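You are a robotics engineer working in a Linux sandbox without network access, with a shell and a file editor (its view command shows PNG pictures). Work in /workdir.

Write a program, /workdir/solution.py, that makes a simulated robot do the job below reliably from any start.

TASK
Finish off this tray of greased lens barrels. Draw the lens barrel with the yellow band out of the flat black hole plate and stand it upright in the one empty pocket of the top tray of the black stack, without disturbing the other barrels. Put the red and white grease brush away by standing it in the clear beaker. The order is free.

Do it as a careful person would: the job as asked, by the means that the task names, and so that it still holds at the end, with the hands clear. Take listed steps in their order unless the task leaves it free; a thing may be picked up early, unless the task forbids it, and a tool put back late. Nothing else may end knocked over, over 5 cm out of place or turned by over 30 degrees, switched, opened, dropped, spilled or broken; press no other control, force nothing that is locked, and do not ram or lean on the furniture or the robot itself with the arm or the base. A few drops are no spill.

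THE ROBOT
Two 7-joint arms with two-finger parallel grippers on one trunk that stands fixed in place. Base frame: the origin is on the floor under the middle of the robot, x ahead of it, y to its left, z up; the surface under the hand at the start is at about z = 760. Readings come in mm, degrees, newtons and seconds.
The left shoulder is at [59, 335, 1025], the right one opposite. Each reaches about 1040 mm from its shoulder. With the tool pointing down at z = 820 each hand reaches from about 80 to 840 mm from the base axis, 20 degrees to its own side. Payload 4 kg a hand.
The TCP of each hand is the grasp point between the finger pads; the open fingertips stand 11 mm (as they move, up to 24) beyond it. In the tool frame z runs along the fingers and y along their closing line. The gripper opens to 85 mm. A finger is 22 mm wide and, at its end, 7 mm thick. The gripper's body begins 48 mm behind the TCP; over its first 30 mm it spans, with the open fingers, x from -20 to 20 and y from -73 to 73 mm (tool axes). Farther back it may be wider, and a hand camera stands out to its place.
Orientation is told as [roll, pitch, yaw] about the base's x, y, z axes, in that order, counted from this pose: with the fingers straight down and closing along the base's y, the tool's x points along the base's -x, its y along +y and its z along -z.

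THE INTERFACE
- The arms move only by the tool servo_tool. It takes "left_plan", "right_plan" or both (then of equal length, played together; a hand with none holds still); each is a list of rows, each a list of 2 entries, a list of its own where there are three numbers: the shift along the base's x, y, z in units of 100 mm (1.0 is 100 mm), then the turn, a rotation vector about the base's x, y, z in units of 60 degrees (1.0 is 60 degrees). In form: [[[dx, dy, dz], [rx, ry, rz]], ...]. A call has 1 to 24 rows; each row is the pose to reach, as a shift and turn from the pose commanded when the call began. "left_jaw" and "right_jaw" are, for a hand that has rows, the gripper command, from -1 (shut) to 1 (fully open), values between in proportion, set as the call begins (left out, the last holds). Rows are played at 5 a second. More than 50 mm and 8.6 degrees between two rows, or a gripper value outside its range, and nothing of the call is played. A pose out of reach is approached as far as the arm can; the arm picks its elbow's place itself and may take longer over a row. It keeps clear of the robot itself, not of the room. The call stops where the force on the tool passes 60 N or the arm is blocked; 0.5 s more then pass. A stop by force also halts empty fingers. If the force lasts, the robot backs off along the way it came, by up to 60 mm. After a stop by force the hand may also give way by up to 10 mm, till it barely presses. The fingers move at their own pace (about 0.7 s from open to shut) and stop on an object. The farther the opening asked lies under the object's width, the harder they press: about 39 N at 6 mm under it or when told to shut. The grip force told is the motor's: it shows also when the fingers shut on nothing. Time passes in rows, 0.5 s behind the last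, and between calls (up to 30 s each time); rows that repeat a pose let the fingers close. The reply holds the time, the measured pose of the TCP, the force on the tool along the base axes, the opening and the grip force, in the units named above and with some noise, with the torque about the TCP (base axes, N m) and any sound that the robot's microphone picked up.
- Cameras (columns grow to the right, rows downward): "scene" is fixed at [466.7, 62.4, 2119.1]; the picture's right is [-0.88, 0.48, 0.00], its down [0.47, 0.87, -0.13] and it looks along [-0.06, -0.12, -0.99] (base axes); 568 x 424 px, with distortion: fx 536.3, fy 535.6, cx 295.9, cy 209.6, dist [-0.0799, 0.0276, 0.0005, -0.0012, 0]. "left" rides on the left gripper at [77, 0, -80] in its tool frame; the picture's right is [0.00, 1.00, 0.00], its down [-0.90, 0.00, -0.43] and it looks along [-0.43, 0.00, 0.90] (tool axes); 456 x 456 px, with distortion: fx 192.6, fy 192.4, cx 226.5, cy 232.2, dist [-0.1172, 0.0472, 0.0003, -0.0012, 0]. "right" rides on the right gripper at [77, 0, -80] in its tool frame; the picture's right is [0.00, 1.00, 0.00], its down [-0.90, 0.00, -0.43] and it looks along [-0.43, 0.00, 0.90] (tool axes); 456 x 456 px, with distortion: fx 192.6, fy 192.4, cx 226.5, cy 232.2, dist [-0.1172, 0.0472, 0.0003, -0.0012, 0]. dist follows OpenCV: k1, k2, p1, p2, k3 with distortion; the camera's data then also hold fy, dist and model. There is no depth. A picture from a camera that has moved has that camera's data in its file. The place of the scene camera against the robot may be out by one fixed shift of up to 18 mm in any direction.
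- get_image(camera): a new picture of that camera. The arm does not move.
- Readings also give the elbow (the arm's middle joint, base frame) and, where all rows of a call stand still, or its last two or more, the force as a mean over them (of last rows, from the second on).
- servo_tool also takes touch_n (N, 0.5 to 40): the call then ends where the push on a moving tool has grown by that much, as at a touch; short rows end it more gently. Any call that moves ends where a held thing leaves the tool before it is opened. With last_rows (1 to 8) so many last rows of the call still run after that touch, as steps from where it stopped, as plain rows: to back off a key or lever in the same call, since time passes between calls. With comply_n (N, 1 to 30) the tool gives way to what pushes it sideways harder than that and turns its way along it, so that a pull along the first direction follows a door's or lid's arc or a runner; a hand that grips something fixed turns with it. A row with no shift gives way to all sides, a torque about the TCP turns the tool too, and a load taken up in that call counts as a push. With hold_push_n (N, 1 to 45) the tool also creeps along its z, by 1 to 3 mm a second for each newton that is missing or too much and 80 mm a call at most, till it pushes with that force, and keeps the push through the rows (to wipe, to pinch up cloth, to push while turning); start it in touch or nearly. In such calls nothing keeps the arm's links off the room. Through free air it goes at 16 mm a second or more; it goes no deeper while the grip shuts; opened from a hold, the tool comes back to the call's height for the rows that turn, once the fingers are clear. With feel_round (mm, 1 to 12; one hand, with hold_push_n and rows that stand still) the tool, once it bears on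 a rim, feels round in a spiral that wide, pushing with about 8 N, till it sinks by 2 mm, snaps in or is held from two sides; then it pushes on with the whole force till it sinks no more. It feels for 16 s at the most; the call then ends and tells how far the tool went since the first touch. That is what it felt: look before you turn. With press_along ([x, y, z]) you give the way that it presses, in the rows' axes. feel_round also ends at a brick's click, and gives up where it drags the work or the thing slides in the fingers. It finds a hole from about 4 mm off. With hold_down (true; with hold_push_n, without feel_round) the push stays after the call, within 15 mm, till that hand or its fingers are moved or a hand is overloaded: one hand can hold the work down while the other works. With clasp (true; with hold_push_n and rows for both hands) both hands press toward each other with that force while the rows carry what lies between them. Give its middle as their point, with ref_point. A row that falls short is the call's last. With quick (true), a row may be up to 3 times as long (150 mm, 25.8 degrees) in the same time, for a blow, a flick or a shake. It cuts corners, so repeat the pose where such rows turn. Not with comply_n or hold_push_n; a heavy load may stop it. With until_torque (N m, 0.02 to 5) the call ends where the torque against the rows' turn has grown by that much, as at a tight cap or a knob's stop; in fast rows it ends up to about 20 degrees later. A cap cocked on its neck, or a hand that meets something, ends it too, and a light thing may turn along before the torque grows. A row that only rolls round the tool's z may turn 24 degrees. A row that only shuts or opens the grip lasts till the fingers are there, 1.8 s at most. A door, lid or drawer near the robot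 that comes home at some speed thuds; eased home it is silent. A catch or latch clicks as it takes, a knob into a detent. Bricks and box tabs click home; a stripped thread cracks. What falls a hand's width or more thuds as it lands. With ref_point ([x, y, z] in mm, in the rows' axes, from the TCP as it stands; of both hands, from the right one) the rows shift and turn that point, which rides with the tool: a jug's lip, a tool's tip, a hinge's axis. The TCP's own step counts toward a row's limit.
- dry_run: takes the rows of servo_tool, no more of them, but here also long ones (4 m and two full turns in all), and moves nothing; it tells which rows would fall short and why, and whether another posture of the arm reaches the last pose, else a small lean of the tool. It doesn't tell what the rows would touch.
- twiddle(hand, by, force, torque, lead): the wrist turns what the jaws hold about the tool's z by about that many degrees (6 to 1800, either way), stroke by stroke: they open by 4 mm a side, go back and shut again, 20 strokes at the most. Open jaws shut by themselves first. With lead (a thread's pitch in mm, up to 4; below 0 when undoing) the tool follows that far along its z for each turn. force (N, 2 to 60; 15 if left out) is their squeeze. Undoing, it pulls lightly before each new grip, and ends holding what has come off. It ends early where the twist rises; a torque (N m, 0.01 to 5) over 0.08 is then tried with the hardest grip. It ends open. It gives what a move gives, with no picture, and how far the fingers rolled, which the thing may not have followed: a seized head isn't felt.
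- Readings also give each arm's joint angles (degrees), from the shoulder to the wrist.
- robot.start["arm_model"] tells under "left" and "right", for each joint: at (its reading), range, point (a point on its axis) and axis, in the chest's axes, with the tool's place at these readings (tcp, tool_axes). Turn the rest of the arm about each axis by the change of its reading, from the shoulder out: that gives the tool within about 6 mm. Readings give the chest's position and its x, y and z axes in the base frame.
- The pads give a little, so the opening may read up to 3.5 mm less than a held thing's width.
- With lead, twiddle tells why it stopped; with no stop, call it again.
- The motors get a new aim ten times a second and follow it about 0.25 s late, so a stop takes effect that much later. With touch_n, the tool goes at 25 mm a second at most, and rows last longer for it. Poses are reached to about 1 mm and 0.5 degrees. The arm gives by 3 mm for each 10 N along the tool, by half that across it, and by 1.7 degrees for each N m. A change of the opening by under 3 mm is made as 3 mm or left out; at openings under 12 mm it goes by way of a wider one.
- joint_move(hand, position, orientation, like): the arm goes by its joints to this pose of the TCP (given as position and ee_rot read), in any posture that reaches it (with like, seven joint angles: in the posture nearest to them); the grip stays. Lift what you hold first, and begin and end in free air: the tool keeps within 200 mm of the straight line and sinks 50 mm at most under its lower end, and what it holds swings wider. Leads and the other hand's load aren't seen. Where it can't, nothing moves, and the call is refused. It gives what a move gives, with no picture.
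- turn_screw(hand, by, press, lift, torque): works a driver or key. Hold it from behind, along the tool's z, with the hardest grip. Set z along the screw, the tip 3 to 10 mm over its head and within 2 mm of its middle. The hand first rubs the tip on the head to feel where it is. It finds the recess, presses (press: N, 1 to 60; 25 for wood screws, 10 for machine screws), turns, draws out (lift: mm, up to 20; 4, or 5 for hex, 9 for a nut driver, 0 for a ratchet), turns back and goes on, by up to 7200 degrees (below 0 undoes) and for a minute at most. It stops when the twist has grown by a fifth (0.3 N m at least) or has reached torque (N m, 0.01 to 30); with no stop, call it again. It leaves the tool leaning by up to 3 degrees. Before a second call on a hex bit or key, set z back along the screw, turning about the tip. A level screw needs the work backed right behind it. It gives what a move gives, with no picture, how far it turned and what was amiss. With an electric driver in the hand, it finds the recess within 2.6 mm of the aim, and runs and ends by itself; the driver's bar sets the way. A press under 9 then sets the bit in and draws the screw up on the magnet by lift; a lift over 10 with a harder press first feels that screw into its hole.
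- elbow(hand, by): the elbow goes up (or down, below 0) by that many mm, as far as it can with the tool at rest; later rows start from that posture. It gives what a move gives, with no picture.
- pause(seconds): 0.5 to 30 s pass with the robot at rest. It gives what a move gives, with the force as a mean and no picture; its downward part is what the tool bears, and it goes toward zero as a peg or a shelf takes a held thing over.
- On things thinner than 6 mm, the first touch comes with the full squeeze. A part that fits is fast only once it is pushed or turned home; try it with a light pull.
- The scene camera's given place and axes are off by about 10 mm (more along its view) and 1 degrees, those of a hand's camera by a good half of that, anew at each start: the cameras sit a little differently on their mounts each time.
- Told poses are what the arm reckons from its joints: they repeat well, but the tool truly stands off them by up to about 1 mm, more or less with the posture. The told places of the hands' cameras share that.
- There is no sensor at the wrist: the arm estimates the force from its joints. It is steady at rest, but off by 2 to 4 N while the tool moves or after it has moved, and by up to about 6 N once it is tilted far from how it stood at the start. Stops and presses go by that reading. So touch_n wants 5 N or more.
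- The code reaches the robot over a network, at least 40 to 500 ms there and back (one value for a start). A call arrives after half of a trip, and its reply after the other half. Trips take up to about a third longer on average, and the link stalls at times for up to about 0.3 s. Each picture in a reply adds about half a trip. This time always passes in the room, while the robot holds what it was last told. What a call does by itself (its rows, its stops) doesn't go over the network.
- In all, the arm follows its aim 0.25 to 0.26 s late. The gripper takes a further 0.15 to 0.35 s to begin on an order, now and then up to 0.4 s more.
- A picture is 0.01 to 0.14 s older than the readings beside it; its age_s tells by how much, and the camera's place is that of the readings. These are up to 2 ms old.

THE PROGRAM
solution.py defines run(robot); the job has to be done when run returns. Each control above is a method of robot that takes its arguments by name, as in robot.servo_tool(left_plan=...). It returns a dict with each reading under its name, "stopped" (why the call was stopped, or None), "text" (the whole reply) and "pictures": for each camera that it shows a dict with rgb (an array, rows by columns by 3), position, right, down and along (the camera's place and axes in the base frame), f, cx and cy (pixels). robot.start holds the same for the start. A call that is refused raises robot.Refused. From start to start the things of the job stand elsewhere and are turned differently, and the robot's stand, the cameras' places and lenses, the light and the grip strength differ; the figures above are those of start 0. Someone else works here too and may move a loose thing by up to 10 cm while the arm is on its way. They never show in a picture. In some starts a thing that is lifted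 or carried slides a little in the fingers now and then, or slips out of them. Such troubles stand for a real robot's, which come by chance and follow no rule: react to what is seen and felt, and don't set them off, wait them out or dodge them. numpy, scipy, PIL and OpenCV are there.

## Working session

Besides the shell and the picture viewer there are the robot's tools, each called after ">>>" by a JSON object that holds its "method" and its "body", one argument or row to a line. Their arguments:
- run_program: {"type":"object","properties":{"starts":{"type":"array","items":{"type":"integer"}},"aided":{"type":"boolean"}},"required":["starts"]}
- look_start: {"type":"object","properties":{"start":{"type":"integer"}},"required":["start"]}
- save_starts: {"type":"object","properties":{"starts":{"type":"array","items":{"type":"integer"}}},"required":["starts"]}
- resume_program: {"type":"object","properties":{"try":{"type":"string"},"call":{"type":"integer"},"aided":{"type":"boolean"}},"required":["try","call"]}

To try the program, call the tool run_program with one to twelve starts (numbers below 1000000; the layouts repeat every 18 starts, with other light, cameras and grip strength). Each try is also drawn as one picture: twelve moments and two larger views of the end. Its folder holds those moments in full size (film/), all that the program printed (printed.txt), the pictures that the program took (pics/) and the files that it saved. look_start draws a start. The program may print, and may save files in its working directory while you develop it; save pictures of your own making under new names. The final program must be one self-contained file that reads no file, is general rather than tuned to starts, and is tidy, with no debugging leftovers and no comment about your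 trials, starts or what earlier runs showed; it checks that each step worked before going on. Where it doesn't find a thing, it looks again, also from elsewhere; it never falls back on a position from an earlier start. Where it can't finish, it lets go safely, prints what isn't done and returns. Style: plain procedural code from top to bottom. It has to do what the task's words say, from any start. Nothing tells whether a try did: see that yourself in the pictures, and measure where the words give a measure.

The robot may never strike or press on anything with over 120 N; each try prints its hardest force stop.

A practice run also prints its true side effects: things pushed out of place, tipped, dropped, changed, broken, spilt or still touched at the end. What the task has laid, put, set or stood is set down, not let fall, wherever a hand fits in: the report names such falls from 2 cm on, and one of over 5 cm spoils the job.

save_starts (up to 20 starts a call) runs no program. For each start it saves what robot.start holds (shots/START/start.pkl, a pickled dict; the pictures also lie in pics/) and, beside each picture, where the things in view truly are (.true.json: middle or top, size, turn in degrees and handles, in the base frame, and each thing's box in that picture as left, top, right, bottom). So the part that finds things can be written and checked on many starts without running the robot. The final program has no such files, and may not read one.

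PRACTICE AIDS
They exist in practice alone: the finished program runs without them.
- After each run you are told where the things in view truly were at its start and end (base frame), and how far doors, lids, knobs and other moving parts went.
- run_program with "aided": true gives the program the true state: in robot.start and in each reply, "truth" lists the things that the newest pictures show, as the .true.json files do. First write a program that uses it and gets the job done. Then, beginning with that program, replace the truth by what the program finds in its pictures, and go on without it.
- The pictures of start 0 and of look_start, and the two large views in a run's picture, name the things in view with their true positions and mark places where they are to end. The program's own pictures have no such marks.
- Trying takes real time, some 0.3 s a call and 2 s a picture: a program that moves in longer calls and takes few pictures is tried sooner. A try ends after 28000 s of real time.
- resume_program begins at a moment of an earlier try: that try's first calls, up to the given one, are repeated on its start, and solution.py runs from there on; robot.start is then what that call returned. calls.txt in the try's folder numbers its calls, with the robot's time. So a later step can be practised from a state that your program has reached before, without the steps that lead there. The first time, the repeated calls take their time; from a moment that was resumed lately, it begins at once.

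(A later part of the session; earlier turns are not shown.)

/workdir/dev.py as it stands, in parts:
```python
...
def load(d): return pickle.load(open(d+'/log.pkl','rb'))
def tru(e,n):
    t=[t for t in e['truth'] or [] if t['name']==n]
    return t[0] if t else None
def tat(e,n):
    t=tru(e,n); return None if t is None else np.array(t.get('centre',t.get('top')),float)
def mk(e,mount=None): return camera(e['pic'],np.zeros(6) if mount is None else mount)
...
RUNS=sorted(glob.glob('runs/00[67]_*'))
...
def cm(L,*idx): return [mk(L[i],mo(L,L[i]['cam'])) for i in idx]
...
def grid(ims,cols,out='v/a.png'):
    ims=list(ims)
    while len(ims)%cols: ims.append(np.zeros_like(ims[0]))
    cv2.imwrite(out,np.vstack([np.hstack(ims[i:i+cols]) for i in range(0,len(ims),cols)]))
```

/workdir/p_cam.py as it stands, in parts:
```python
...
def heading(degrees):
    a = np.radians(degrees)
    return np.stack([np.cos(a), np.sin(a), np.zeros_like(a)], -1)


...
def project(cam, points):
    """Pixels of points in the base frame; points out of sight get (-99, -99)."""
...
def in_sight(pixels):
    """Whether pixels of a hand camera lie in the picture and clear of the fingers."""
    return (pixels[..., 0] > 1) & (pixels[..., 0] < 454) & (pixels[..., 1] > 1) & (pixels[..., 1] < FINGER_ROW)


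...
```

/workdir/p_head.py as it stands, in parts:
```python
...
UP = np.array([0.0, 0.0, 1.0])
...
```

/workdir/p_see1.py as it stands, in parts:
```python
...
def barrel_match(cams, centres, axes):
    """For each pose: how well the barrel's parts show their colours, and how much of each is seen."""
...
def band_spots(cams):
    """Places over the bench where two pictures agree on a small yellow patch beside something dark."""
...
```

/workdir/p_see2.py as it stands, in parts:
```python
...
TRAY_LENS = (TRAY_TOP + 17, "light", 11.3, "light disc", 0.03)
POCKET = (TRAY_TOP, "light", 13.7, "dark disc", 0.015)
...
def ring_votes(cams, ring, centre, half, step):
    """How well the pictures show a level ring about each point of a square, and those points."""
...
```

```bash
cd /workdir && cat p_job2.py devwrap.py dev.py lsheet.py
```

```text
# ---------------------------------------------------------------- The brush

BRUSH_OPEN, BRUSH_HELD, BRUSH_LENGTH, BRUSH_SLOPE = 20.0, 4.0, 210.0, 64.0
WATCH_VIEW = (155, 50, 330, 0)


def stands_in(beaker, grip, axis):
    ends = grip + np.outer([-BRUSH_GRIP, BRUSH_LENGTH - BRUSH_GRIP], axis)
    foot = ends[ends[:, 2].argmin()]
    return (abs(axis[2]) > 0.7 and foot[2] < BEAKER_FLOOR + 15
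            and np.linalg.norm((foot - beaker)[:2]) < BEAKER_RADIUS + 3)


def brush_hand(grip, axis, along, depth):
    """The hand's pose across the brush, with its camera on the bristles' side and the brush at this depth."""
    yaw = (bearing(axis) + 140) % 360 - 320
    return hand_for(grip + along * axis, np.array([0, 0, depth]), yaw, np.degrees(np.arcsin(axis[2])))


def take_brush(arm, grip, axis, along):
    """Look at the brush from close by and close the fingers on it; its grip point and axis in the tool frame, or None."""
    for depth in (150, 60):
        hand = brush_hand(grip, axis, along, depth)
        if not (travel(arm, hand, gap=BRUSH_OPEN) if depth > 100 else move(arm, hand)):
            return None
        cam = look(arm)
        seen, way, _ = fit_brush([cam], grip, axis, np.array([2, 2, 0]), np.array([0.02, 0.02, 0]))
        if not shows_brush(cam, seen, way) or np.linalg.norm(seen - grip) > 8:
            return None
        grip, axis = seen, way
    move(arm, brush_hand(grip, axis, along, 52), brush_hand(grip, axis, along, 14), step=3, touch_n=6)
    axes = attitude(*arm["pose"][3:])
    if (grip - arm["pose"][:3]) @ axes[:, 2] > 26:
        return None
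    move(arm, raised(arm["pose"], 0.6))
    set_gap(arm, 0)
    return ((grip - arm["pose"][:3]) @ axes, axis @ axes) if BRUSH_HELD < arm["gap"] < 13 else None


def brush_on_foot(place, held, yaw):
    """The hand's pose that has the tip of the handle at this place and the brush leaning away from the hand."""
    grip, axis = held
    pitch = np.clip(BRUSH_SLOPE - np.degrees(np.arctan2(-axis[2], axis[0])), 45, 80)
    return hand_for(place, grip - BRUSH_GRIP * axis, yaw, pitch)


def carry_brush(arm, held, beaker, watcher, watch, clearness):
    """Stand the held brush in the beaker while the other hand's camera watches; else lay it back where it was."""
    start = arm["pose"]
    yaw = bearing(beaker - arm["shoulder"]) - 170
    hover = brush_on_foot(beaker + 22 * UP, held, yaw)
    if move(arm, *over_the_top(start, hover, hover[2])) and arm["gap"] > BRUSH_HELD:
        if not is_at(watcher, watch):
            travel(watcher, watch)
        cams = [look(watcher), look(arm)]
        beaker, still_clear = measure_ring(cams[:1], RIM, beaker)
        tcp, axes = arm["pose"][:3], attitude(*arm["pose"][3:])
        grip, axis, _ = fit_brush(cams, tcp + axes @ held[0], axes @ held[1], 2, 0.05)
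        if shows_brush(cams[0], grip, axis):
            held = (grip - tcp) @ axes, axis @ axes
        if still_clear > 0.6 * clearness:
            seat = brush_on_foot(at_height(beaker, BEAKER_FLOOR) + 20 * heading(yaw), held, yaw)
            if move(arm, brush_on_foot(beaker + 10 * UP, held, yaw), raised(seat, 12), step=25):
                move(arm, raised(seat, -6), step=3, touch_n=5)
            if arm["gap"] > BRUSH_HELD and arm["pose"][2] < seat[2] + 10:
                set_gap(arm, 40)
                move(arm, hand_for(arm["pose"][:3], np.array([0, 0, 80]), *arm["pose"][3:5]))
                return beaker + 30 * UP
    park(watcher)
    if arm["gap"] > BRUSH_HELD and move(arm, *over_the_top(arm["pose"], raised(start, 15), hover[2])):
        move(arm, raised(start, -3), step=3, touch_n=5)
    set_gap(arm, BRUSH_OPEN)
    return at_height(arm["pose"], TABLE)


def stand_brush(arm, watcher):
    """Get the brush into the beaker; gives what went wrong, or None."""
    near, misses = WORK_SPOTS["right"], 0
    beaker = at_height(near + [250, -100, 0], BEAKER_RIM)
    cams = calibrate(arm, near)
    for attempts_left in range(ATTEMPTS, -1, -1):
        brush, cams = search(arm, find_brush, near, cams)
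        if brush is None:
            return "it was not found"
        grip, axis = brush
        beaker = search(arm, find_beaker, beaker, cams if abs(axis[2]) > 0.7 else None)[0]
        if beaker is None:
            return "the beaker was not found"
        if stands_in(beaker, grip, axis):
            return None
        if not attempts_left:
            return "every attempt failed"
        park(arm)
        watch = view_pose(watcher, beaker, *WATCH_VIEW)
        travel(watcher, watch)
        clearness = measure_ring([look(watcher)], RIM, beaker)[1]
        if np.linalg.norm((grip - watch[:3])[:2]) < 230:
            park(watcher)
        held = take_brush(arm, grip, axis, (0, 13, 23)[misses % 3])
        if held is None:
            near, misses = grip, misses + 1
            set_gap(arm, BRUSH_OPEN)
        else:
            near = carry_brush(arm, held, beaker, watcher, watch, clearness)
        park(watcher)
        park(arm)
        cams = None


# ---------------------------------------------------------------- The job

def run(robot):
    left, right = new_arm(robot, "left"), new_arm(robot, "right")
    park(right)
    park(left)
    trouble = seat_barrel(left)
    if trouble:
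        print("Not done: the barrel with the yellow band is not in the tray;", trouble + ".")
    park(left)
    trouble = stand_brush(right, left)
    if trouble:
        print("Not done: the brush is not in the beaker;", trouble + ".")
    park(right)


# ================= dev only =================
import pickle as _pk, time as _time, traceback as _tb, json as _json
np.set_printoptions(precision=1, suppress=True, linewidth=220)
_L, _T, _ST, _TXT = [], {}, {}, []
_MAIN = ['sample lens barrel', 'front right pocket', 'grease brush', 'beaker']
_CTX = []
def _log(*a): _TXT.append('%6.1f ' % _ST.get('time_s', 0) + ' '.join(str(x) for x in a))
def _at(n):
    t = _T.get(n); return np.full(3, np.nan) if t is None else np.array(t.get('centre', t.get('top')), float)
def _take(r):
    for x in r.get('truth') or []:
        old = _T.get(x['name']); c = x.get('centre', x.get('top'))
        if x['name'] in _MAIN and (not old or np.linalg.norm(np.subtract(c, old.get('centre', old.get('top')))) > 1.5 or old.get('tilt') != x.get('tilt')):
            _log('      T', x['name'], c, x.get('yaw'), x.get('tilt'))
        _T[x['name']] = x
class _Proxy:
    def __init__(s, robot):
        s.r, s.start, s.Refused = robot, robot.start, robot.Refused
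        _ST.update({k: v for k, v in robot.start.items() if k not in ('pictures', 'truth', 'arm_model')}); _take(robot.start)
    def servo_tool(s, **k):
        h = 'left' if 'left_plan' in k else 'right'
        r = _inject(s, h, k) or s.r.servo_tool(**k)
        _ST.update({a: v for a, v in r.items() if a not in ('pictures', 'truth', 'arm_model')})
        ex = [l[:110] for l in r['text'].split('\n') if 'reach' in l or 'heard' in l or 'short' in l]
        _log('  ', h[0], len(k[h + '_plan']), np.array(r[h + '_position']), np.array(r[h + '_ee_rot']), 'gap', r[h + '_finger_gap'], 'F', np.array(r[h + '_wrist_force']), np.array(r[h + '_joint angles']).round().astype(int), (r['stopped'] or '')[:90], ex or '')
        if r['stopped'] and 'as much as was asked' not in r['stopped']: print('%.0f' % r['time_s'], _CTX[-1:], r['stopped'][:80])
        if 'out of reach' in r['text']: print('%.0f' % r['time_s'], _CTX[-1:], h, 'short')
        _take(r); return r
    def get_image(s, camera):
        r = s.r.get_image(camera=camera); _take(r)
        tag = _CTX[-1] if _CTX else ''
        _L.append(dict(tag=tag, cam=camera, pic=r['pictures'][camera], truth=r.get('truth'), state=dict(_ST)))
        _log('   pic', len(_L) - 1, camera, tag); return r
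    def joint_move(s, **k):
        h = k['hand']
        try: r = s.r.joint_move(**k)
        except s.Refused as e: print('joint_move refused', str(e)[:150]); raise
        _ST.update({a: v for a, v in r.items() if a not in ('pictures', 'truth', 'arm_model')})
        _log('  J', h[0], np.array(r[h + '_position']), np.array(r[h + '_ee_rot']), np.array(r[h + '_joint angles']).round().astype(int), r['stopped'] or '')
        _take(r); return r
    def dry_run(s, **k):
        r = s.r.dry_run(**k)
        if 'every row' not in r['text']: _log('   dry', r['text'][:160].replace('\n', ' '))
        return r
def _short(v):
    if isinstance(v, dict): return {k: _short(x) for k, x in v.items() if k != 'robot'} if 'pic' not in v else 'cam'
    if isinstance(v, (list, tuple)): return [_short(x) for x in v][:8]
    if isinstance(v, np.ndarray): return v.round(2).tolist() if v.size < 8 else 'array%s' % (v.shape,)
    return round(float(v), 2) if isinstance(v, (float, np.floating)) else v
def _trace(name, ctx):
    f = globals()[name]
    def g(*a, **k):
        if ctx: _CTX.append(name); _log('>', name)
        t = _time.process_time()
        try: v = f(*a, **k)
        finally:
            if ctx: _CTX.pop()
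        if name == 'calibrate': _log('  mount', a[0]['mount'].round(2).tolist()); _ST['mount_' + a[0]['hand']] = a[0]['mount']
        else: _log(' =', name, a[1][:2] if name in ('measure_ring', 'find_rings') else '', _short(v), 'cpu %.2f' % (_time.process_time() - t))
        return v
    globals()[name] = g
for _n in ['calibrate', 'take_barrel', 'carry_barrel', 'lower_barrel', 'take_brush', 'carry_brush', 'seat_barrel', 'stand_brush']: _trace(_n, True)
for _n in ['find_barrel', 'find_brush', 'find_tray', 'find_beaker', 'plan_barrel', 'measure_ring', 'find_rings', 'see_held_barrel']: _trace(_n, False)
def _trace_in(name):
    f = globals()[name]
    def g(*a, **k):
        import sys
        v = f(*a, **k)
        if sys._getframe(1).f_code.co_name.startswith(('take_', 'carry_')): _log(' =', name, _short(v))
        return v
    globals()[name] = g
for _n in ['fit_barrel', 'fit_brush', 'shows_barrel', 'shows_brush']: _trace_in(_n)
def _inject(s, h, k): return None
_run = run
def run(robot):
    try: _run(_Proxy(robot))
    except Exception: print(_tb.format_exc()[-900:])
    open('log.txt', 'w').write('\n'.join(_TXT) + '\n'); _pk.dump(_L, open('log.pkl', 'wb'))
    n = lambda s: sum(('> ' + s) in l for l in _TXT)
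    print('t %.0f pics %d takes %d/%d' % (_ST['time_s'], len(_L), n('take_barrel'), n('take_brush')))
import pickle,glob,sys,time
for f in ['p_head','p_cam','p_cal','p_see1','p_see2','p_see3','p_move','p_job1','p_job2']: exec(open(f+'.py').read())
np.set_printoptions(precision=1,suppress=True,linewidth=200)
DOWN=np.diag([-1.,1,-1])
def load(d): return pickle.load(open(d+'/log.pkl','rb'))
def tru(e,n):
    t=[t for t in e['truth'] or [] if t['name']==n]
    return t[0] if t else None
def tat(e,n):
    t=tru(e,n); return None if t is None else np.array(t.get('centre',t.get('top')),float)
def mk(e,mount=None): return camera(e['pic'],np.zeros(6) if mount is None else mount)
def tool(e):
    st=e['state'];h=e['cam'];return np.array(st[h+'_position']),Rotation.from_euler('xyz',st[h+'_ee_rot'],degrees=True).as_matrix()@DOWN
def pick(L,cam,*tags): return [e for e in L if e['cam']==cam and e['tag'] in tags]
RUNS=sorted(glob.glob('runs/00[67]_*'))
try: M=pickle.load(open('mounts.pkl','rb'))
except Exception: M={}
def mo(L,h): return [e['state']['mount_'+h] for e in L if 'mount_'+h in e['state']][0]
def cm(L,*idx): return [mk(L[i],mo(L,L[i]['cam'])) for i in idx]
def crop(cam,p,half=30,sc=5):
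    u,v=project(cam,np.array(p,float)); M_=np.array([[sc,0,sc*(half-u)],[0,sc,sc*(half-v)]],float)
    im=cv2.warpAffine(cam['pic']['rgb'][:,:,::-1].copy(),M_,(2*half*sc,2*half*sc),flags=cv2.INTER_CUBIC)
    return (255*(im/255.)**0.7).astype(np.uint8)
def grid(ims,cols,out='v/a.png'):
    ims=list(ims)
    while len(ims)%cols: ims.append(np.zeros_like(ims[0]))
    cv2.imwrite(out,np.vstack([np.hstack(ims[i:i+cols]) for i in range(0,len(ims),cols)]))
import pickle,cv2,numpy as np,sys,glob
# usage: lsheet.py out scale cols cam:tag[,cam:tag] rundirs...
out,sc,cols,tags=sys.argv[1],float(sys.argv[2]),int(sys.argv[3]),sys.argv[4].split(',')
ims=[]
for d in sys.argv[5:]:
  for i,e in enumerate(pickle.load(open(d+'/log.pkl','rb'))):
    if e['cam']+':'+e['tag'] in tags or str(i) in tags:
        im=cv2.resize(e['pic']['rgb'][:,:,::-1].copy(),None,fx=sc,fy=sc,interpolation=cv2.INTER_CUBIC if sc>1 else cv2.INTER_AREA)
        cv2.putText(im,f"{d.split('start')[-1]}/{i}:{e['tag']}",(5,15),0,0.5,(0,255,0),1); ims.append(im)
h=max(i.shape[0] for i in ims);w=max(i.shape[1] for i in ims)
ims=[cv2.copyMakeBorder(i,0,h-i.shape[0],0,w-i.shape[1],0) for i in ims]
while len(ims)%cols: ims.append(np.zeros_like(ims[0]))
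cv2.imwrite(out,np.vstack([np.hstack(ims[i:i+cols]) for i in range(0,len(ims),cols)]))
```

```bash
cd /workdir && ls runs runs/011_start12 runs/011_start908; cat runs/011_start908/printed.txt; cut -c1-200 runs/011_start1*/log.txt | head -5; cut -c1-170 runs/010_start1/log.txt
```

```text
runs:
002_start21
003_start1
004_start1
005_start1
005_start8
006_start12
006_start14
006_start15
006_start2
006_start5
006_start7
007_start100
007_start1009
007_start201
007_start302
007_start403
007_start504
007_start605
007_start706
007_start807
007_start908
008_start201
008_start403
008_start706
008_start908
009_start1
010_start1
011_start12
011_start2
011_start201
011_start908

runs/011_start12:
calls.txt
film
film.png
log.pkl
log.txt
pics
printed.txt
solution.py

runs/011_start908:
calls.txt
film
film.png
log.pkl
log.txt
pics
printed.txt
solution.py
t 249 pics 54 takes 4/1
   0.0       T sample lens barrel [534.0, 44.0, 790.0] -90.0 0
   0.0       T front right pocket [538.0, 167.0, 854.0] -77.0 None
   0.0       T grease brush [484.0, -211.0, 764.0] 65.0 0
   0.0       T beaker [858.0, -118.0, 764.0] -77.0 None
   3.4   J r [ 449.6 -400.  1100.1] [  0.1   0.  -49.8] [-15  12  -5  84   1  85 140] 
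   0.0       T sample lens barrel [484.0, 44.0, 790.0] -90.0 0
   0.0       T front right pocket [488.0, 167.0, 854.0] -77.0 None
   0.0       T grease brush [434.0, -211.0, 764.0] 65.0 0
   0.0       T beaker [750.0, -170.0, 764.0] -90.0 None
   1.6    r 5 [ 379.7 -340.1 1100. ] [ -0.2   0.1 -30. ] gap 85.3 F [ 2.5 -1.2 -0.5] [-61   5 -64  94   5  84 147]  
   1.6 > seat_barrel
   1.6 > calibrate
   3.4    l 5 [ 527.    29.3 1048.7] [-0.1  0.2 17. ] gap 85.3 F [ 0.3 -0.3 -0.6] [ 21  37 -26  56  15  89 121]  
   3.4    pic 0 left calibrate
   5.3    l 4 [579.3 -65.2 979.8] [ 0.2  0.  16.9] gap 85.3 F [-0.9 -0.2 -0.1] [ 31  55 -23  33  19  94 119]  
   5.3    pic 1 left calibrate
   7.6    l 6 [516.3 136.5 980.5] [-0.1 -0.2 17.4] gap 85.3 F [ 0.9 -0.7 -0.2] [  6  31 -28  81  15  72 128]  
   7.6    pic 2 left calibrate
   9.7    l 5 [455.2   6.1 980.1] [  0.  -25.3  16.9] gap 85.3 F [ 0.4 -0.9  1. ] [ 39  26 -21  93  39  61  87]  
   9.7    pic 3 left calibrate
  12.4    l 8 [499.8 -41.9 979.8] [  0.  -24.4  67.1] gap 85.3 F [-0.2  1.1  0.6] [ 48  49 -10  49  28  96  58]  
  12.4    pic 4 left calibrate
  15.1    l 8 [550.3 117.8 980.6] [ 0.2 21.7 77.1] gap 85.3 F [ 0.4 -1.6  0.4] [ -3  36 -24  76  -8  69  89]  
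  15.1    pic 5 left calibrate
  18.0    l 9 [573.3  88.1 979.5] [ -0.2   0.1 132.1] gap 85.3 F [-0.6  0.4  0.5] [24 38 -2 64  2 78 22]  
  18.0    pic 6 left calibrate
  20.2    l 5 [503.  -46.1 979.5] [  0.  -15.  132.2] gap 85.3 F [-1.   0.4  0.6] [ 41  56  -1  32   3 108   7]  
  20.2    pic 7 left calibrate
  20.2   mount [0.81, 2.08, 9.81, 0.14, 0.51, 0.31]
  20.2  = find_rings (807.0, 'glass') array(12, 3) cpu 0.46
  20.2  = find_rings (889.0, 'light') array(5, 3) cpu 0.43
  20.2  = find_barrel  [[483.69, 44.03, 789.01], [0.0, 0.0, 1.0]] cpu 0.97
  25.7    l 8 [ 539.6  209.7 1072.6] [  0.1 -15.2 155.7] gap 85.3 F [ 0.5 -0.9  0.9] [ 17  38   3  49   1 108  11]  
  25.7    pic 8 left seat_barrel
  28.9    l 11 [ 491.9  330.8 1048.1] [ -0.2  30.1 100.9] gap 85.3 F [ 1.3 -1.3 -0.8] [-35  20 -20  91 -24  74 103]  
  28.9    pic 9 left seat_barrel
  32.1    l 11 [ 482.8  195.2 1069.5] [  0.2 -18.1  41.2] gap 85.3 F [ 0.7 -0.5  0.4] [  7  16 -30  89  26  75  97]  
  32.1    pic 10 left seat_barrel
  32.1  = find_rings (889.0, 'light') array(18, 3) cpu 0.19
  32.1  = find_rings (872.0, 'light') [[489.02, 165.92, 872.0]] cpu 0.18
  32.1  = measure_ring (872.0, 'light') [[488.49, 165.99, 872.0], 0.92] cpu 0.01
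  32.1  = find_tray  {'pocket': [488.49, 165.99, 872.0], 'tops': 'array(18, 3)'} cpu 0.38
  32.1  = find_rings (807.0, 'glass') array(12, 3) cpu 0.43
  32.1  = plan_barrel  {'cost': 0.0, 'take': [483.69, 44.03, 815.01, 30.0, 0.0, 0.0], 'held': [0.0, 0.0, 26.0], 'upright': 0.0, 'lean': None, 'pitch': 0.0, 'place': [488.
  32.1 > take_barrel
  36.1    l 8 [483.9  44.4 852.4] [-0.1  0.1 29.9] gap 38.2 F [ 1.1 -1.   0.5] [ 15  43 -31  88  25  56  96]  
  36.1    pic 11 left take_barrel
  36.1  = fit_barrel [[484.65, 44.04, 789.01], [0.0, 0.0, 1.0], 0.89]
  36.1  = shows_barrel True
  39.4    l 11 [484.3  43.9 815.4] [-0.1  0.1 29.9] gap 38.2 F [ 0.6 -1.5  1.5] [ 16  46 -30  90  27  51  95]  
  41.0    l 1 [484.3  43.9 815.6] [-0.1  0.1 29.9] gap 23.8 F [ 0.9 -1.4  1.6] [ 16  46 -30  90  27  51  95]  
  41.0  = take_barrel  True cpu 0.04
  41.0 > carry_barrel
  41.0    pic 12 left carry_barrel
  41.0  = see_held_barrel  [-2.09, -0.67, 17.18, -7.01] cpu 0.02
  43.5    l 7 [524.  137.8 939.7] [ 0.  -0.3 30.4] gap 23.8 F [-0.9 -2.4  0.3] [  2  36 -34  84  21  67 110]  
  43.5       T sample lens barrel [523.0, 138.0, 914.0] -90.0 0
  43.5    pic 13 left carry_barrel
  43.5  = see_held_barrel  [-2.46, -0.51, 18.13, -5.16] cpu 0.02
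  43.5  = measure_ring (872.0, 'light') [[488.17, 166.11, 872.0], 0.94] cpu 0.00
  43.5 > lower_barrel
  45.4    l 4 [487.7 166.1 923.5] [ 0.   0.2 29.8] gap 23.8 F [ 0.3 -3.1  1.6] [ -2  32 -36  94  20  61 111]  
  45.4       T sample lens barrel [487.0, 166.0, 898.0] -90.0 0
  48.0    l 9 [488.2 165.5 897.4] [ 0.   0.2 29.8] gap 23.8 F [ 0.4 -1.8  1.6] [ -2  34 -35  96  22  57 110] stopped in row 9 (left hand): the force on the tool changed b
  48.0       T sample lens barrel [487.0, 165.0, 872.0] -90.0 0
  48.0  = lower_barrel  True cpu 0.01
  48.0  = carry_barrel  True cpu 0.08
  49.4    l 1 [488.2 165.5 897.4] [ 0.   0.2 29.8] gap 37.4 F [ 0.2 -1.8  1. ] [ -2  34 -35  96  22  57 110]  
  51.3    l 6 [ 455.6  144.5 1052.1] [ -0.2 -17.8  33.7] gap 37.4 F [ 2.8 -0.1 -0.1] [ 10  16 -36  93  28  72  94]  
  51.3    pic 14 left seat_barrel
  54.7    l 11 [ 481.8  276.8 1031. ] [-0.3 30.  93.2] gap 37.4 F [ 1.8 -1.3 -0.5] [-34  21 -27  94 -22  71 102]  
  54.7    pic 15 left seat_barrel
  58.0    l 11 [ 512.2  149.4 1052.8] [  0.2 -15.2 148.4] gap 37.4 F [ 1.3 -0.4  0.7] [ 24  37   1  55   2 103   9]  
  58.0    pic 16 left seat_barrel
  58.0  = find_barrel  [[487.47, 165.11, 870.46], [0.0, 0.0, 1.0]] cpu 0.21
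  58.0  = seat_barrel  None cpu 4.21
  62.7    l 17 [ 379.9  340.  1100. ] [-0.2  0.  30. ] gap 37.4 F [ 1.1 -0.5  0.4] [ -9   1  -7  95   0  83 152]  
  62.7 > stand_brush
  62.7 > calibrate
  65.1    r 8 [ 527.3  -88.  1049.2] [ -0.2  -0.1 -22.6] gap 85.3 F [1.4 0.9 0.9] [  3  39 -53  64  31  90 109]  
  65.1    pic 17 right calibrate
  67.0    r 4 [ 507.5 -195.   980.5] [  0.1   0.1 -22.5] gap 85.3 F [ 1.7  0.1 -0.5] [-16  36 -56  86  30  75 115]  
  67.0    pic 18 right calibrate
  69.5    r 6 [587.7   0.3 979.4] [ -0.1   0.2 -22.6] gap 85.3 F [ 0.9 -0.1  1. ] [ 17  54 -47  45  36  92 109]  
  69.5    pic 19 right calibrate
  71.7    r 5 [457.4 -60.4 980.5] [  0.4 -25.6 -22.4] gap 85.3 F [ 1.   3.4 -0.4] [ 18  27 -45  98  50  66  76]  
  71.7    pic 20 right calibrate
  74.4    r 8 [506.  -14.2 979.6] [ -0.3 -24.7 -72.4] gap 85.3 F [ 0.3  1.5 -0.5] [ 34  47 -30  57  40  97  48]  
  74.4    pic 21 right calibrate
  77.0    r 8 [ 542.4 -179.5  980.2] [  0.   22.2 -82.6] gap 85.3 F [ 2.2 -0.9  2.3] [-24  39 -50  82   8  66  77]  
  77.0    pic 22 right calibrate
  79.9    r 9 [470.7 -47.  980.3] [   0.3   -0.2 -137.6] gap 85.3 F [-0.1  0.  -0.3] [ 19  31 -26  80  14  72  -4]  
  79.9    pic 23 right calibrate
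  82.1    r 5 [ 607.4 -116.2  979.2] [  -0.3  -15.1 -137.4] gap 85.3 F [1.3 0.5 1. ] [ 19  58 -19  30  20 109  15]  
  82.1    pic 24 right calibrate
  82.1   mount [4.63, -7.01, 0.12, 0.46, 0.18, -0.03]
  82.1  = find_brush  [[439.43, -196.77, 765.35], [0.42, 0.91, 0.01]] cpu 2.35
  88.4    r 9 [ 698.6 -312.4 1009.8] [  -0.3   40.2 -123.9] gap 85.3 F [1.7 0.6 0. ] [-40  47 -51  72  -1  53  63]  
  88.4    pic 25 right stand_brush
  91.1    r 8 [ 602.3 -226.2  979.9] [   0.    54.8 -168.4] gap 85.3 F [-0.7  3.3 -0.9] [-20  23 -39 129 -28 -26  35]  
  91.1    pic 26 right stand_brush
  94.5    r 8 [ 658.1 -107.7 1008.9] [  0.2  40.1 146.3] gap 85.3 F [-0.7  1.9  0.5] [  25   40  -24   74 -121  -71   82]  
  94.5    pic 27 right stand_brush
  94.5  = find_rings (854.0, 'light') [[747.84, -167.96, 854.0]] cpu 0.26
  94.5  = measure_ring (854.0, 'light') [[748.29, -168.17, 854.0], 0.69] cpu 0.04
  94.5  = find_beaker  [748.29, -168.17, 854.0] cpu 0.29
  99.2    r 22 [ 501.1 -237.7 1059.6] [   0.3   17.8 -110.8] gap 85.3 F [ 1.2 -0.3  1.5] [ -28   76 -136   90 -107 -117  175]  ['right hand out of reach, approached as fa
 102.9    l 15 [ 657.7   -3.1 1005.4] [  0.6  49.9 119.1] gap 37.4 F [ 1.6 -1.5  0.1] [  7  35 -12  88 -57  34  89]  
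 102.9    pic 28 left stand_brush
 102.9  = measure_ring (854.0, 'light') [[750.28, -170.08, 854.0], 0.83] cpu 0.01
 102.9 > take_brush
 105.1    r 6 [ 438.7 -197.5  915.4] [   0.     0.4 -115. ] gap 20.5 F [ 0.  -0.1  0.8] [ -24   72 -107  105 -112 -100  159]  
 105.1    pic 29 right take_brush
 105.1  = fit_brush [[440.19, -195.72, 765.35], [0.43, 0.9, 0.01], 0.58]
 105.1  = shows_brush True
 107.1    r 4 [ 440.8 -195.9  825.5] [  -0.2    0.2 -115.5] gap 20.5 F [-0.2  1.1  1.1] [ -24   80  -99  111 -102  -94  156]  
 107.1    pic 30 right take_brush
 107.1  = fit_brush [[440.28, -196.31, 765.35], [0.42, 0.91, 0.01], 0.65]
 107.1  = shows_brush True
 111.6    r 17 [ 440.2 -196.5  785.1] [  -0.1    0.2 -115.1] gap 20.5 F [ 0.2 -0.3  0.3] [-24  84 -95 113 -98 -92 156] stopped in row 17 (right hand): the force on the to
 112.8    r 2 [ 440.2 -196.5  785.1] [  -0.1    0.3 -115.1] gap 20.5 F [ 0.3 -0.3 -0.1] [-24  84 -95 113 -98 -92 156]  
 114.8    r 1 [ 440.2 -196.5  785.4] [  -0.1    0.3 -115.1] gap 8.3 F [ 1.2  0.2 -0.6] [-24  84 -95 113 -98 -92 156]  
 114.8  = take_brush  [[0.13, 0.03, 20.05], [1.0, -0.0, -0.0]] cpu 0.15
 114.8 > carry_brush
 118.7    r 16 [ 780.8 -154.7  994.7] [   0.    63.6 -156.3] gap 8.3 F [-1.   2.1 -1. ] [ -31   84 -100   98  -48  -56  123]  
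 118.7       T grease brush [792.0, -151.0, 973.0] 24.0 63
 118.7       T grease brush [792.0, -151.0, 972.0] 24.0 64
 118.7    pic 31 left carry_brush
 118.7    pic 32 right carry_brush
 118.7  = measure_ring (854.0, 'light') [[750.03, -170.42, 854.0], 0.74] cpu 0.01
 118.7  = fit_brush [[796.72, -147.61, 986.85], [0.4, 0.19, 0.9], 0.47]
 118.7  = shows_brush True
 121.5    r 6 [ 762.1 -159.7  892.9] [   0.4   64.3 -155.9] gap 8.3 F [-0.4  0.4 -1.8] [-33  96 -94 104 -32 -56 117]  
 121.5       T grease brush [774.0, -156.0, 871.0] 24.0 64
 123.5    r 7 [ 762.3 -159.8  881. ] [  -0.3   64.1 -156.9] gap 8.3 F [-0.3  2.3 -1.3] [-33  97 -94 104 -31 -56 117] stopped in row 7 (right hand): the force on the tool 
 123.5       T grease brush [774.0, -156.0, 859.0] 23.0 64
 124.8    r 1 [ 762.3 -159.8  881. ] [  -0.3   64.1 -156.9] gap 40.7 F [-0.4  2.4 -1.7] [-33  97 -94 104 -31 -56 117]  
 124.8       T grease brush [773.0, -157.0, 854.0] 24.0 58
 126.1    r 3 [ 696.3 -187.6  916.2] [  -0.2   64.1 -156.9] gap 40.7 F [ 1.   0.9 -0.3] [-39  93 -96 118 -34 -63 113]  
 126.1  = carry_brush  [748.29, -168.17, 884.0] cpu 0.15
 130.0    l 15 [ 379.6  340.9 1099.8] [-0.3  0.1 29.9] gap 37.4 F [ 0.7 -1.5 -0.3] [-12   1  -9  95   0  83 152]  
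 135.7    r 9 [ 671.6 -293.8 1038.8] [   0.1   40.1 -121.3] gap 40.7 F [ 0.2 -1.1  0.2] [-42  43 -52  75  -3  55  64]  
 135.7    pic 33 right stand_brush
 138.4    r 8 [ 571.9 -210.3  995.7] [  -0.2   55.2 -166.8] gap 40.7 F [-1.5  1.2 -2.9] [-25  20 -46 132 -31 -26  36]  
 138.4    pic 34 right stand_brush
 141.8    r 8 [ 623.4  -91.5 1039.3] [  0.   39.8 148.5] gap 40.7 F [-0.3  1.4 -1.3] [  24   36  -31   76 -120  -75   81]  
 141.8    pic 35 right stand_brush
 141.8  = find_brush  [[779.13, -152.36, 866.32], [0.48, 0.22, 0.85]] cpu 0.86
 141.8  = find_rings (854.0, 'light') [[748.41, -167.33, 854.0]] cpu 0.24
 141.8  = measure_ring (854.0, 'light') [[748.36, -167.82, 854.0], 0.55] cpu 0.04
 141.8  = find_beaker  [748.36, -167.82, 854.0] cpu 0.28
 141.8  = stand_brush  None cpu 5.26
 147.1    r 22 [ 483.9 -232.3 1073.8] [  -0.1   17.4 -108.6] gap 40.7 F [ 2.4 -0.4 -0.3] [ -28   74 -137   89 -110 -117  175]  ['right hand out of reach, approached as fa
```

```bash
cd /workdir && cat t_find.py | head -40; grep -n "find_tray\|find_rings (8[78]\|pic .* left" runs/011_start12/log.txt | cut -c1-150 | head -40
```

```text
exec(open('dev.py').read())
np.set_printoptions(precision=2)
for d in RUNS:
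    L=load(d); s=''
    es=pick(L,'left','cal'); cams=[mk(e,M[d,'left']) for e in es]; p=tat(es[0],'sample lens barrel')
    t=time.time(); f=find_barrel(cams); s+=f'{len(band_spots(cams))} {(f[0]-p).round(1)} {f[1]} {time.time()-t:.1f}s'
    es=pick(L,'right','cal'); cams=[mk(e,M[d,'right']) for e in es]; T=tru(es[0],'grease brush'); u=heading(T['yaw']); g=T['centre']+17*u
    t=time.time(); f=find_brush(cams)
    loc=lambda v:np.array([v@u,v@np.cross(UP,u),v[2]])
    s+=f' | {loc(f[0]-g).round(1)} {np.degrees(loc(f[1])[1:]).round(1)} {time.time()-t:.1f}s' if f else ' | NONE'
    for tag in ('over920','over825'):
        c=[mk(e,M[d,'right']) for e in pick(L,'right',tag)[:1]]
        q=fit_brush(c,at_height(g+[1,1,0],765),u,np.array([2,2,0]),np.array([.03,.03,0])); s+=f' | {loc(q[0]-g)[:2].round(1)} {np.degrees(loc(q[1])[1]):.1f} {shows_brush(c[0],*q[:2])}'
    cams=[mk(e,M[d,e['cam']]) for e in L[-4:] if e['tag']=='done' and e['cam']!='scene']
    if len(cams)==2:
        f=find_brush(cams); T=tru(L[-3],'grease brush'); s+=f' | done {(f[0]-17*f[1]-T["centre"]).round()} {np.degrees(np.arcsin(f[1][2])):.0f} {T["tilt"]}' if f else 'NONE'
    print(d[9:].ljust(9),s)
10:   9.4    pic 0 left calibrate
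12:  12.5    pic 1 left calibrate
14:  15.4    pic 2 left calibrate
16:  18.1    pic 3 left calibrate
18:  21.3    pic 4 left calibrate
20:  24.5    pic 5 left calibrate
22:  27.8    pic 6 left calibrate
24:  30.3    pic 7 left calibrate
27:  30.3  = find_rings (889.0, 'light') array(3, 3) cpu 0.45
30:  36.4    pic 8 left seat_barrel
32:  40.3    pic 9 left seat_barrel
34:  44.8    pic 10 left seat_barrel
35:  44.8  = find_rings (889.0, 'light') array(16, 3) cpu 0.16
36:  44.8  = find_rings (872.0, 'light') [[538.04, 167.94, 872.0]] cpu 0.17
37:  44.8  = find_tray  None cpu 0.33
39:  47.4    pic 11 left seat_barrel
41:  51.2    pic 12 left seat_barrel
43:  55.2    pic 13 left seat_barrel
44:  55.2  = find_rings (889.0, 'light') array(11, 3) cpu 0.19
45:  55.2  = find_rings (872.0, 'light') array(5, 3) cpu 0.17
47:  55.2  = find_tray  {'pocket': [536.17, 168.24, 872.0], 'tops': 'array(11, 3)'} cpu 0.38
52:  63.6    pic 14 left take_barrel
59:  69.1    pic 15 left carry_barrel
66:  75.8    pic 16 left seat_barrel
68:  79.7    pic 17 left seat_barrel
70:  83.4    pic 18 left seat_barrel
73:  86.1    pic 19 left seat_barrel
75:  89.9    pic 20 left seat_barrel
77:  93.6    pic 21 left seat_barrel
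80:  98.4    pic 22 left seat_barrel
82: 101.7    pic 23 left seat_barrel
84: 104.8    pic 24 left seat_barrel
87: 108.4    pic 25 left seat_barrel
89: 112.3    pic 26 left seat_barrel
91: 116.0    pic 27 left seat_barrel
94: 120.3    pic 28 left seat_barrel
96: 123.8    pic 29 left seat_barrel
98: 126.9    pic 30 left seat_barrel
101: 131.8    pic 31 left seat_barrel
103: 136.1    pic 32 left seat_barrel
```

```bash
cd /workdir && cat > t_x.py <<'E'
exec(open('dev.py').read())
L=load('runs/011_start12')
print([ (t['name'],t.get('centre',t.get('top'))) for t in L[8]['truth'] if 'tray' in t['name'] or 'stack' in t['name']])
ims=[]
for idx in [(8,9,10),tuple(range(8)),tuple(range(11))]:
    cams=cm(L,*idx)
    v,p=ring_votes(cams,TRAY_LENS,np.array([610,250,0.]),180,1.25)
    peaks=(v>=cv2.dilate(v,np.ones((19,19))))&(v>0.35)
    print(idx,np.sort(v[peaks])[::-1].round(2).tolist())
    ims.append(cv2.cvtColor((np.clip(v,0,1)*255).astype(np.uint8),cv2.COLOR_GRAY2BGR))
for i in (8,9,10):
    ims.append(cv2.resize(L[i]['pic']['rgb'][:,:,::-1].copy(),ims[0].shape[1::-1]))
grid(ims,3)
E
python3 t_x.py
```

```text
[('top blister tray', [612.0, 253.0, 862.0])]
(8, 9, 10) [0.86, 0.86, 0.86, 0.86, 0.86, 0.85, 0.85, 0.85, 0.84, 0.84, 0.83, 0.82, 0.82, 0.74, 0.72, 0.7, 0.58, 0.57, 0.52, 0.39]
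(0, 1, 2, 3, 4, 5, 6, 7) [0.77, 0.76, 0.61, 0.48, 0.37]
(0, 1, 2, 3, 4, 5, 6, 7, 8, 9, 10) [0.86, 0.86, 0.86, 0.86, 0.86, 0.85, 0.85, 0.85, 0.84, 0.84, 0.82, 0.81, 0.78, 0.77, 0.7, 0.6, 0.58, 0.52]
```

View /workdir/v/a.png

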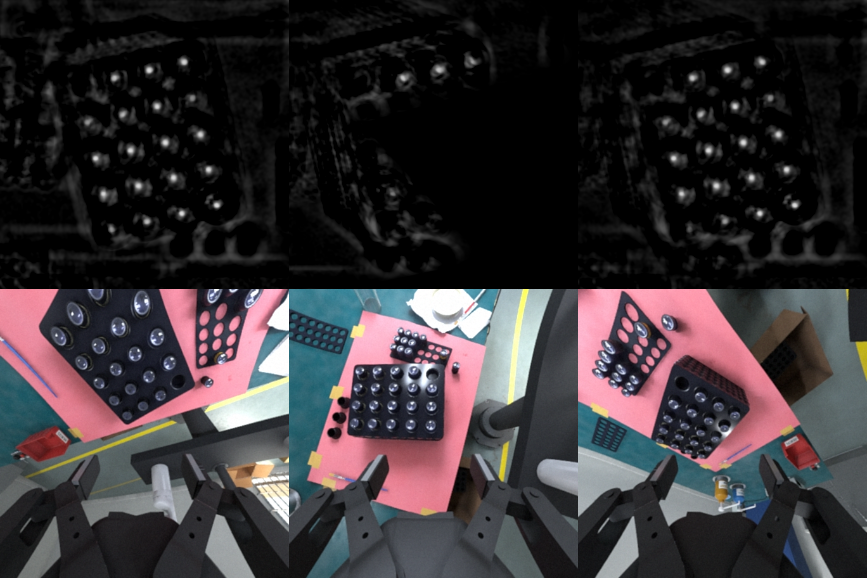

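```bash
cd /workdir && cat > t_x.py <<'E'
exec(open('dev.py').read())
from collections import Counter
for d in RUNS[:1]: print(Counter((e['cam'],e['tag']) for e in load(d)))
for d in RUNS+sorted(glob.glob('runs/01[01]*')):
    L=load(d)
    if d in RUNS: cams=[mk(e,M[d,'left']) for e in L if e['cam']=='left' and e['tag'].startswith('tray')]
    else: cams=cm(L,8,9,10)
    if not cams: continue
    T=[tru(e,'top blister tray') for e in L if tru(e,'top blister tray')][0]
    u=heading(T['yaw']); w=np.cross(UP,u); c=np.array(T['centre'])
    s=d[5:].ljust(14)+str(len(cams))
    for ring in (TRAY_LENS,POCKET):
        v,p=ring_votes(cams,ring,np.mean([cam["place"] for cam in cams],0),360,1.25)
        peaks=(v>=cv2.dilate(v,np.ones((19,19))))&(v>0.3)
        P=p[peaks]-c; V=v[peaks]
        if ring is TRAY_LENS:
            a,b=P@u,P@w
            lat=np.array([(i*45,j*46) for i in (-1.5,-.5,.5,1.5) for j in range(-2,3)])
            ok=np.linalg.norm(np.c_[a,b][:,None]-lat,axis=2).min(1)<7
        else:
            pk=[tat(e,'front right pocket') for e in L if tru(e,'front right pocket')][0]
            ok=np.linalg.norm((P+c-pk)[:,:2],axis=1)<4
        s+=f' | n {ok.sum()} low {np.sort(V[ok])[:3].round(2).tolist()} false {np.sort(V[~ok])[::-1][:2].round(2).tolist()}'
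    print(s)
E
python3 t_x.py
```

```text
Counter({('left', 'cal'): 5, ('right', 'cal'): 4, ('left', 'done'): 3, ('left', 'heldpocket'): 2, ('right', 'beaker'): 2, ('right', 'heldbeaker'): 2, ('left', 'tray'): 1, ('left', 'pocket'): 1, ('left', 'over950'): 1, ('left', 'over850'): 1, ('left', 'around'): 1, ('left', 'gripped'): 1, ('left', 'lifted'): 1, ('left', 'held'): 1, ('left', 'abovepocket'): 1, ('left', 'seated'): 1, ('right', 'over920'): 1, ('right', 'over825'): 1, ('right', 'around'): 1, ('right', 'gripped'): 1, ('right', 'lifted'): 1, ('right', 'held'): 1, ('left', 'leftbeaker'): 1, ('right', 'abovebeaker'): 1, ('left', 'abovebeaker'): 1, ('scene', 'abovebeaker'): 1, ('right', 'seated'): 1, ('right', 'done'): 1, ('scene', 'done'): 1})
006_start12   1 | n 14 low [0.52, 0.85, 0.85] false [0.83, 0.82] | n 1 low [0.91] false [0.73, 0.67]
006_start14   1 | n 14 low [0.48, 0.82, 0.86] false [0.8, 0.8] | n 1 low [0.92] false [0.72, 0.67]
006_start15   1 | n 14 low [0.33, 0.66, 0.83] false [0.83, 0.81] | n 1 low [0.91] false [0.73, 0.69]
006_start2    1 | n 13 low [0.51, 0.83, 0.84] false [0.82, 0.8] | n 1 low [0.91] false [0.74, 0.67]
006_start5    1 | n 13 low [0.45, 0.77, 0.85] false [0.82, 0.81] | n 1 low [0.91] false [0.7, 0.67]
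006_start7    1 | n 14 low [0.33, 0.63, 0.85] false [0.79, 0.79] | n 1 low [0.91] false [0.69, 0.69]
007_start100  1 | n 14 low [0.34, 0.49, 0.65] false [0.76, 0.76] | n 1 low [0.91] false [0.65, 0.64]
007_start1009 1 | n 13 low [0.35, 0.5, 0.81] false [0.77, 0.76] | n 1 low [0.89] false [0.72, 0.65]
007_start201  1 | n 14 low [0.41, 0.53, 0.69] false [0.76, 0.76] | n 1 low [0.9] false [0.67, 0.65]
007_start302  1 | n 14 low [0.4, 0.52, 0.68] false [0.82, 0.8] | n 1 low [0.88] false [0.67, 0.66]
007_start403  1 | n 12 low [0.48, 0.75, 0.86] false [0.78, 0.77] | n 1 low [0.87] false [0.67, 0.65]
007_start504  1 | n 11 low [0.65, 0.86, 0.87] false [0.78, 0.76] | n 1 low [0.86] false [0.68, 0.66]
007_start605  1 | n 13 low [0.4, 0.55, 0.78] false [0.79, 0.7] | n 1 low [0.9] false [0.66, 0.65]
007_start706  1 | n 14 low [0.33, 0.5, 0.64] false [0.74, 0.73] | n 1 low [0.91] false [0.65, 0.64]
007_start807  1 | n 13 low [0.46, 0.63, 0.8] false [0.82, 0.78] | n 1 low [0.9] false [0.7, 0.68]
007_start908  1 | n 14 low [0.42, 0.59, 0.78] false [0.78, 0.77] | n 1 low [0.9] false [0.66, 0.64]
010_start1    3 | n 19 low [0.45, 0.67, 0.67] false [0.37, 0.37] | n 1 low [0.91] false [0.51, 0.49]
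011_start12   3 | n 19 low [0.53, 0.56, 0.58] false [0.39, 0.34] | n 1 low [0.83] false [0.58, 0.5]
011_start2    3 | n 19 low [0.49, 0.53, 0.62] false [0.41, 0.37] | n 1 low [0.91] false [0.51, 0.51]
011_start201  3 | n 19 low [0.52, 0.67, 0.7] false [0.4, 0.34] | n 1 low [0.92] false [0.49, 0.49]
011_start908  3 | n 19 low [0.64, 0.65, 0.67] false [0.36, 0.34] | n 1 low [0.92] false [0.51, 0.51]
```

```bash
cd /workdir && cat > t_x.py <<'E'
exec(open('dev.py').read())
for d in ['runs/011_start12','runs/011_start908']:
    L=load(d)
    print([(e['state'][e['cam']+'_finger_gap'],e['state'][e['cam']+'_grasp_force']) for e in L if e['tag'].startswith(('carry','take'))][:12])
# band / collar / body of true and false candidates, per view
L=load('runs/011_start12')
for idx in [(16,17,18),(19,20,21),(22,23,24),(25,26,27),(28,29,30),(31,32,33)]:
    cams=cm(L,*idx); p=np.array([573,125,790.])
    print(idx,[barrel_match([c],p[None],UP[None])[0][0].round(2).tolist() if in_sight(project(c,p)) else None for c in cams], [s.round().tolist() for s in band_spots(cams) if np.linalg.norm(s-p)<25])
E
python3 t_x.py; grep -c . runs/011_start12/log.txt; grep "T sample" runs/011_start12/log.txt runs/011_start908/log.txt | cut -c1-110
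```

```text
[(37.6, 0.0), (23.6, 20.6), (20.0, 0.1), (20.0, 0.1)]
[(38.1, 0.1), (23.4, 36.6), (23.4, 36.3), (38.5, 0.0), (24.1, 34.5), (23.4, 34.8), (38.5, 0.1), (23.4, 34.6), (23.4, 34.7), (38.5, 0.0), (23.4, 34.8), (23.4, 34.2)]
(16, 17, 18) [[0.41, 0.3, 0.27, 0.95], [0.0, 0.77, 0.82, 0.8], [0.43, 0.22, 0.11, 0.86]] [[573.0, 124.0, 767.0]]
(19, 20, 21) [[0.82, 0.33, 0.41, 0.73], [0.01, 0.46, 0.63, 0.94], [0.72, 0.62, 0.67, 0.95]] [[570.0, 123.0, 788.0]]
(22, 23, 24) [None, None, None] []
(25, 26, 27) [[0.0, 0.71, 0.91, 0.29], [0.0, 0.0, 0.94, 0.97], [0.0, 0.92, 0.94, 0.48]] []
(28, 29, 30) [[0.0, 0.74, 0.17, 0.43], None, None] []
(31, 32, 33) [None, None, [0.82, 0.58, 0.71, 0.67]] [[571.0, 125.0, 793.0]]
444
runs/011_start12/log.txt:   0.0       T sample lens barrel [534.0, 44.0, 790.0] -90.0 0
runs/011_start12/log.txt:  72.0       T sample lens barrel [573.0, 125.0, 790.0] -79.0 0
runs/011_start908/log.txt:   0.0       T sample lens barrel [484.0, 44.0, 790.0] -90.0 0
runs/011_start908/log.txt:  45.6       T sample lens barrel [521.0, 137.0, 916.0] -90.0 1
runs/011_start908/log.txt:  47.0       T sample lens barrel [487.0, 164.0, 900.0] -90.0 1
runs/011_start908/log.txt:  49.0       T sample lens barrel [487.0, 165.0, 885.0] -90.0 0
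runs/011_start908/log.txt:  51.2       T sample lens barrel [483.0, 44.0, 816.0] -90.0 0
runs/011_start908/log.txt:  53.6       T sample lens barrel [483.0, 44.0, 794.0] -90.0 0
runs/011_start908/log.txt:  55.0       T sample lens barrel [482.0, 47.0, 792.0] -90.0 12
runs/011_start908/log.txt:  74.2       T sample lens barrel [446.0, 185.0, 914.0] -101.0 19
runs/011_start908/log.txt:  75.6       T sample lens barrel [487.0, 168.0, 899.0] -101.0 19
runs/011_start908/log.txt:  77.3       T sample lens barrel [487.0, 168.0, 887.0] -101.0 19
runs/011_start908/log.txt:  79.9       T sample lens barrel [482.0, 47.0, 816.0] -94.0 11
runs/011_start908/log.txt:  82.3       T sample lens barrel [482.0, 47.0, 792.0] -95.0 12
runs/011_start908/log.txt: 104.0       T sample lens barrel [446.0, 184.0, 916.0] -98.0 18
runs/011_start908/log.txt: 105.4       T sample lens barrel [487.0, 167.0, 903.0] -98.0 18
runs/011_start908/log.txt: 107.3       T sample lens barrel [487.0, 167.0, 887.0] -98.0 18
runs/011_start908/log.txt: 109.8       T sample lens barrel [482.0, 48.0, 817.0] -99.0 10
runs/011_start908/log.txt: 112.2       T sample lens barrel [482.0, 47.0, 791.0] -98.0 9
runs/011_start908/log.txt: 113.8       T sample lens barrel [482.0, 44.0, 790.0] -98.0 0
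runs/011_start908/log.txt: 132.2       T sample lens barrel [523.0, 138.0, 916.0] -98.0 0
runs/011_start908/log.txt: 133.8       T sample lens barrel [487.0, 166.0, 898.0] -99.0 0
runs/011_start908/log.txt: 136.1       T sample lens barrel [487.0, 166.0, 872.0] -99.0 0
```

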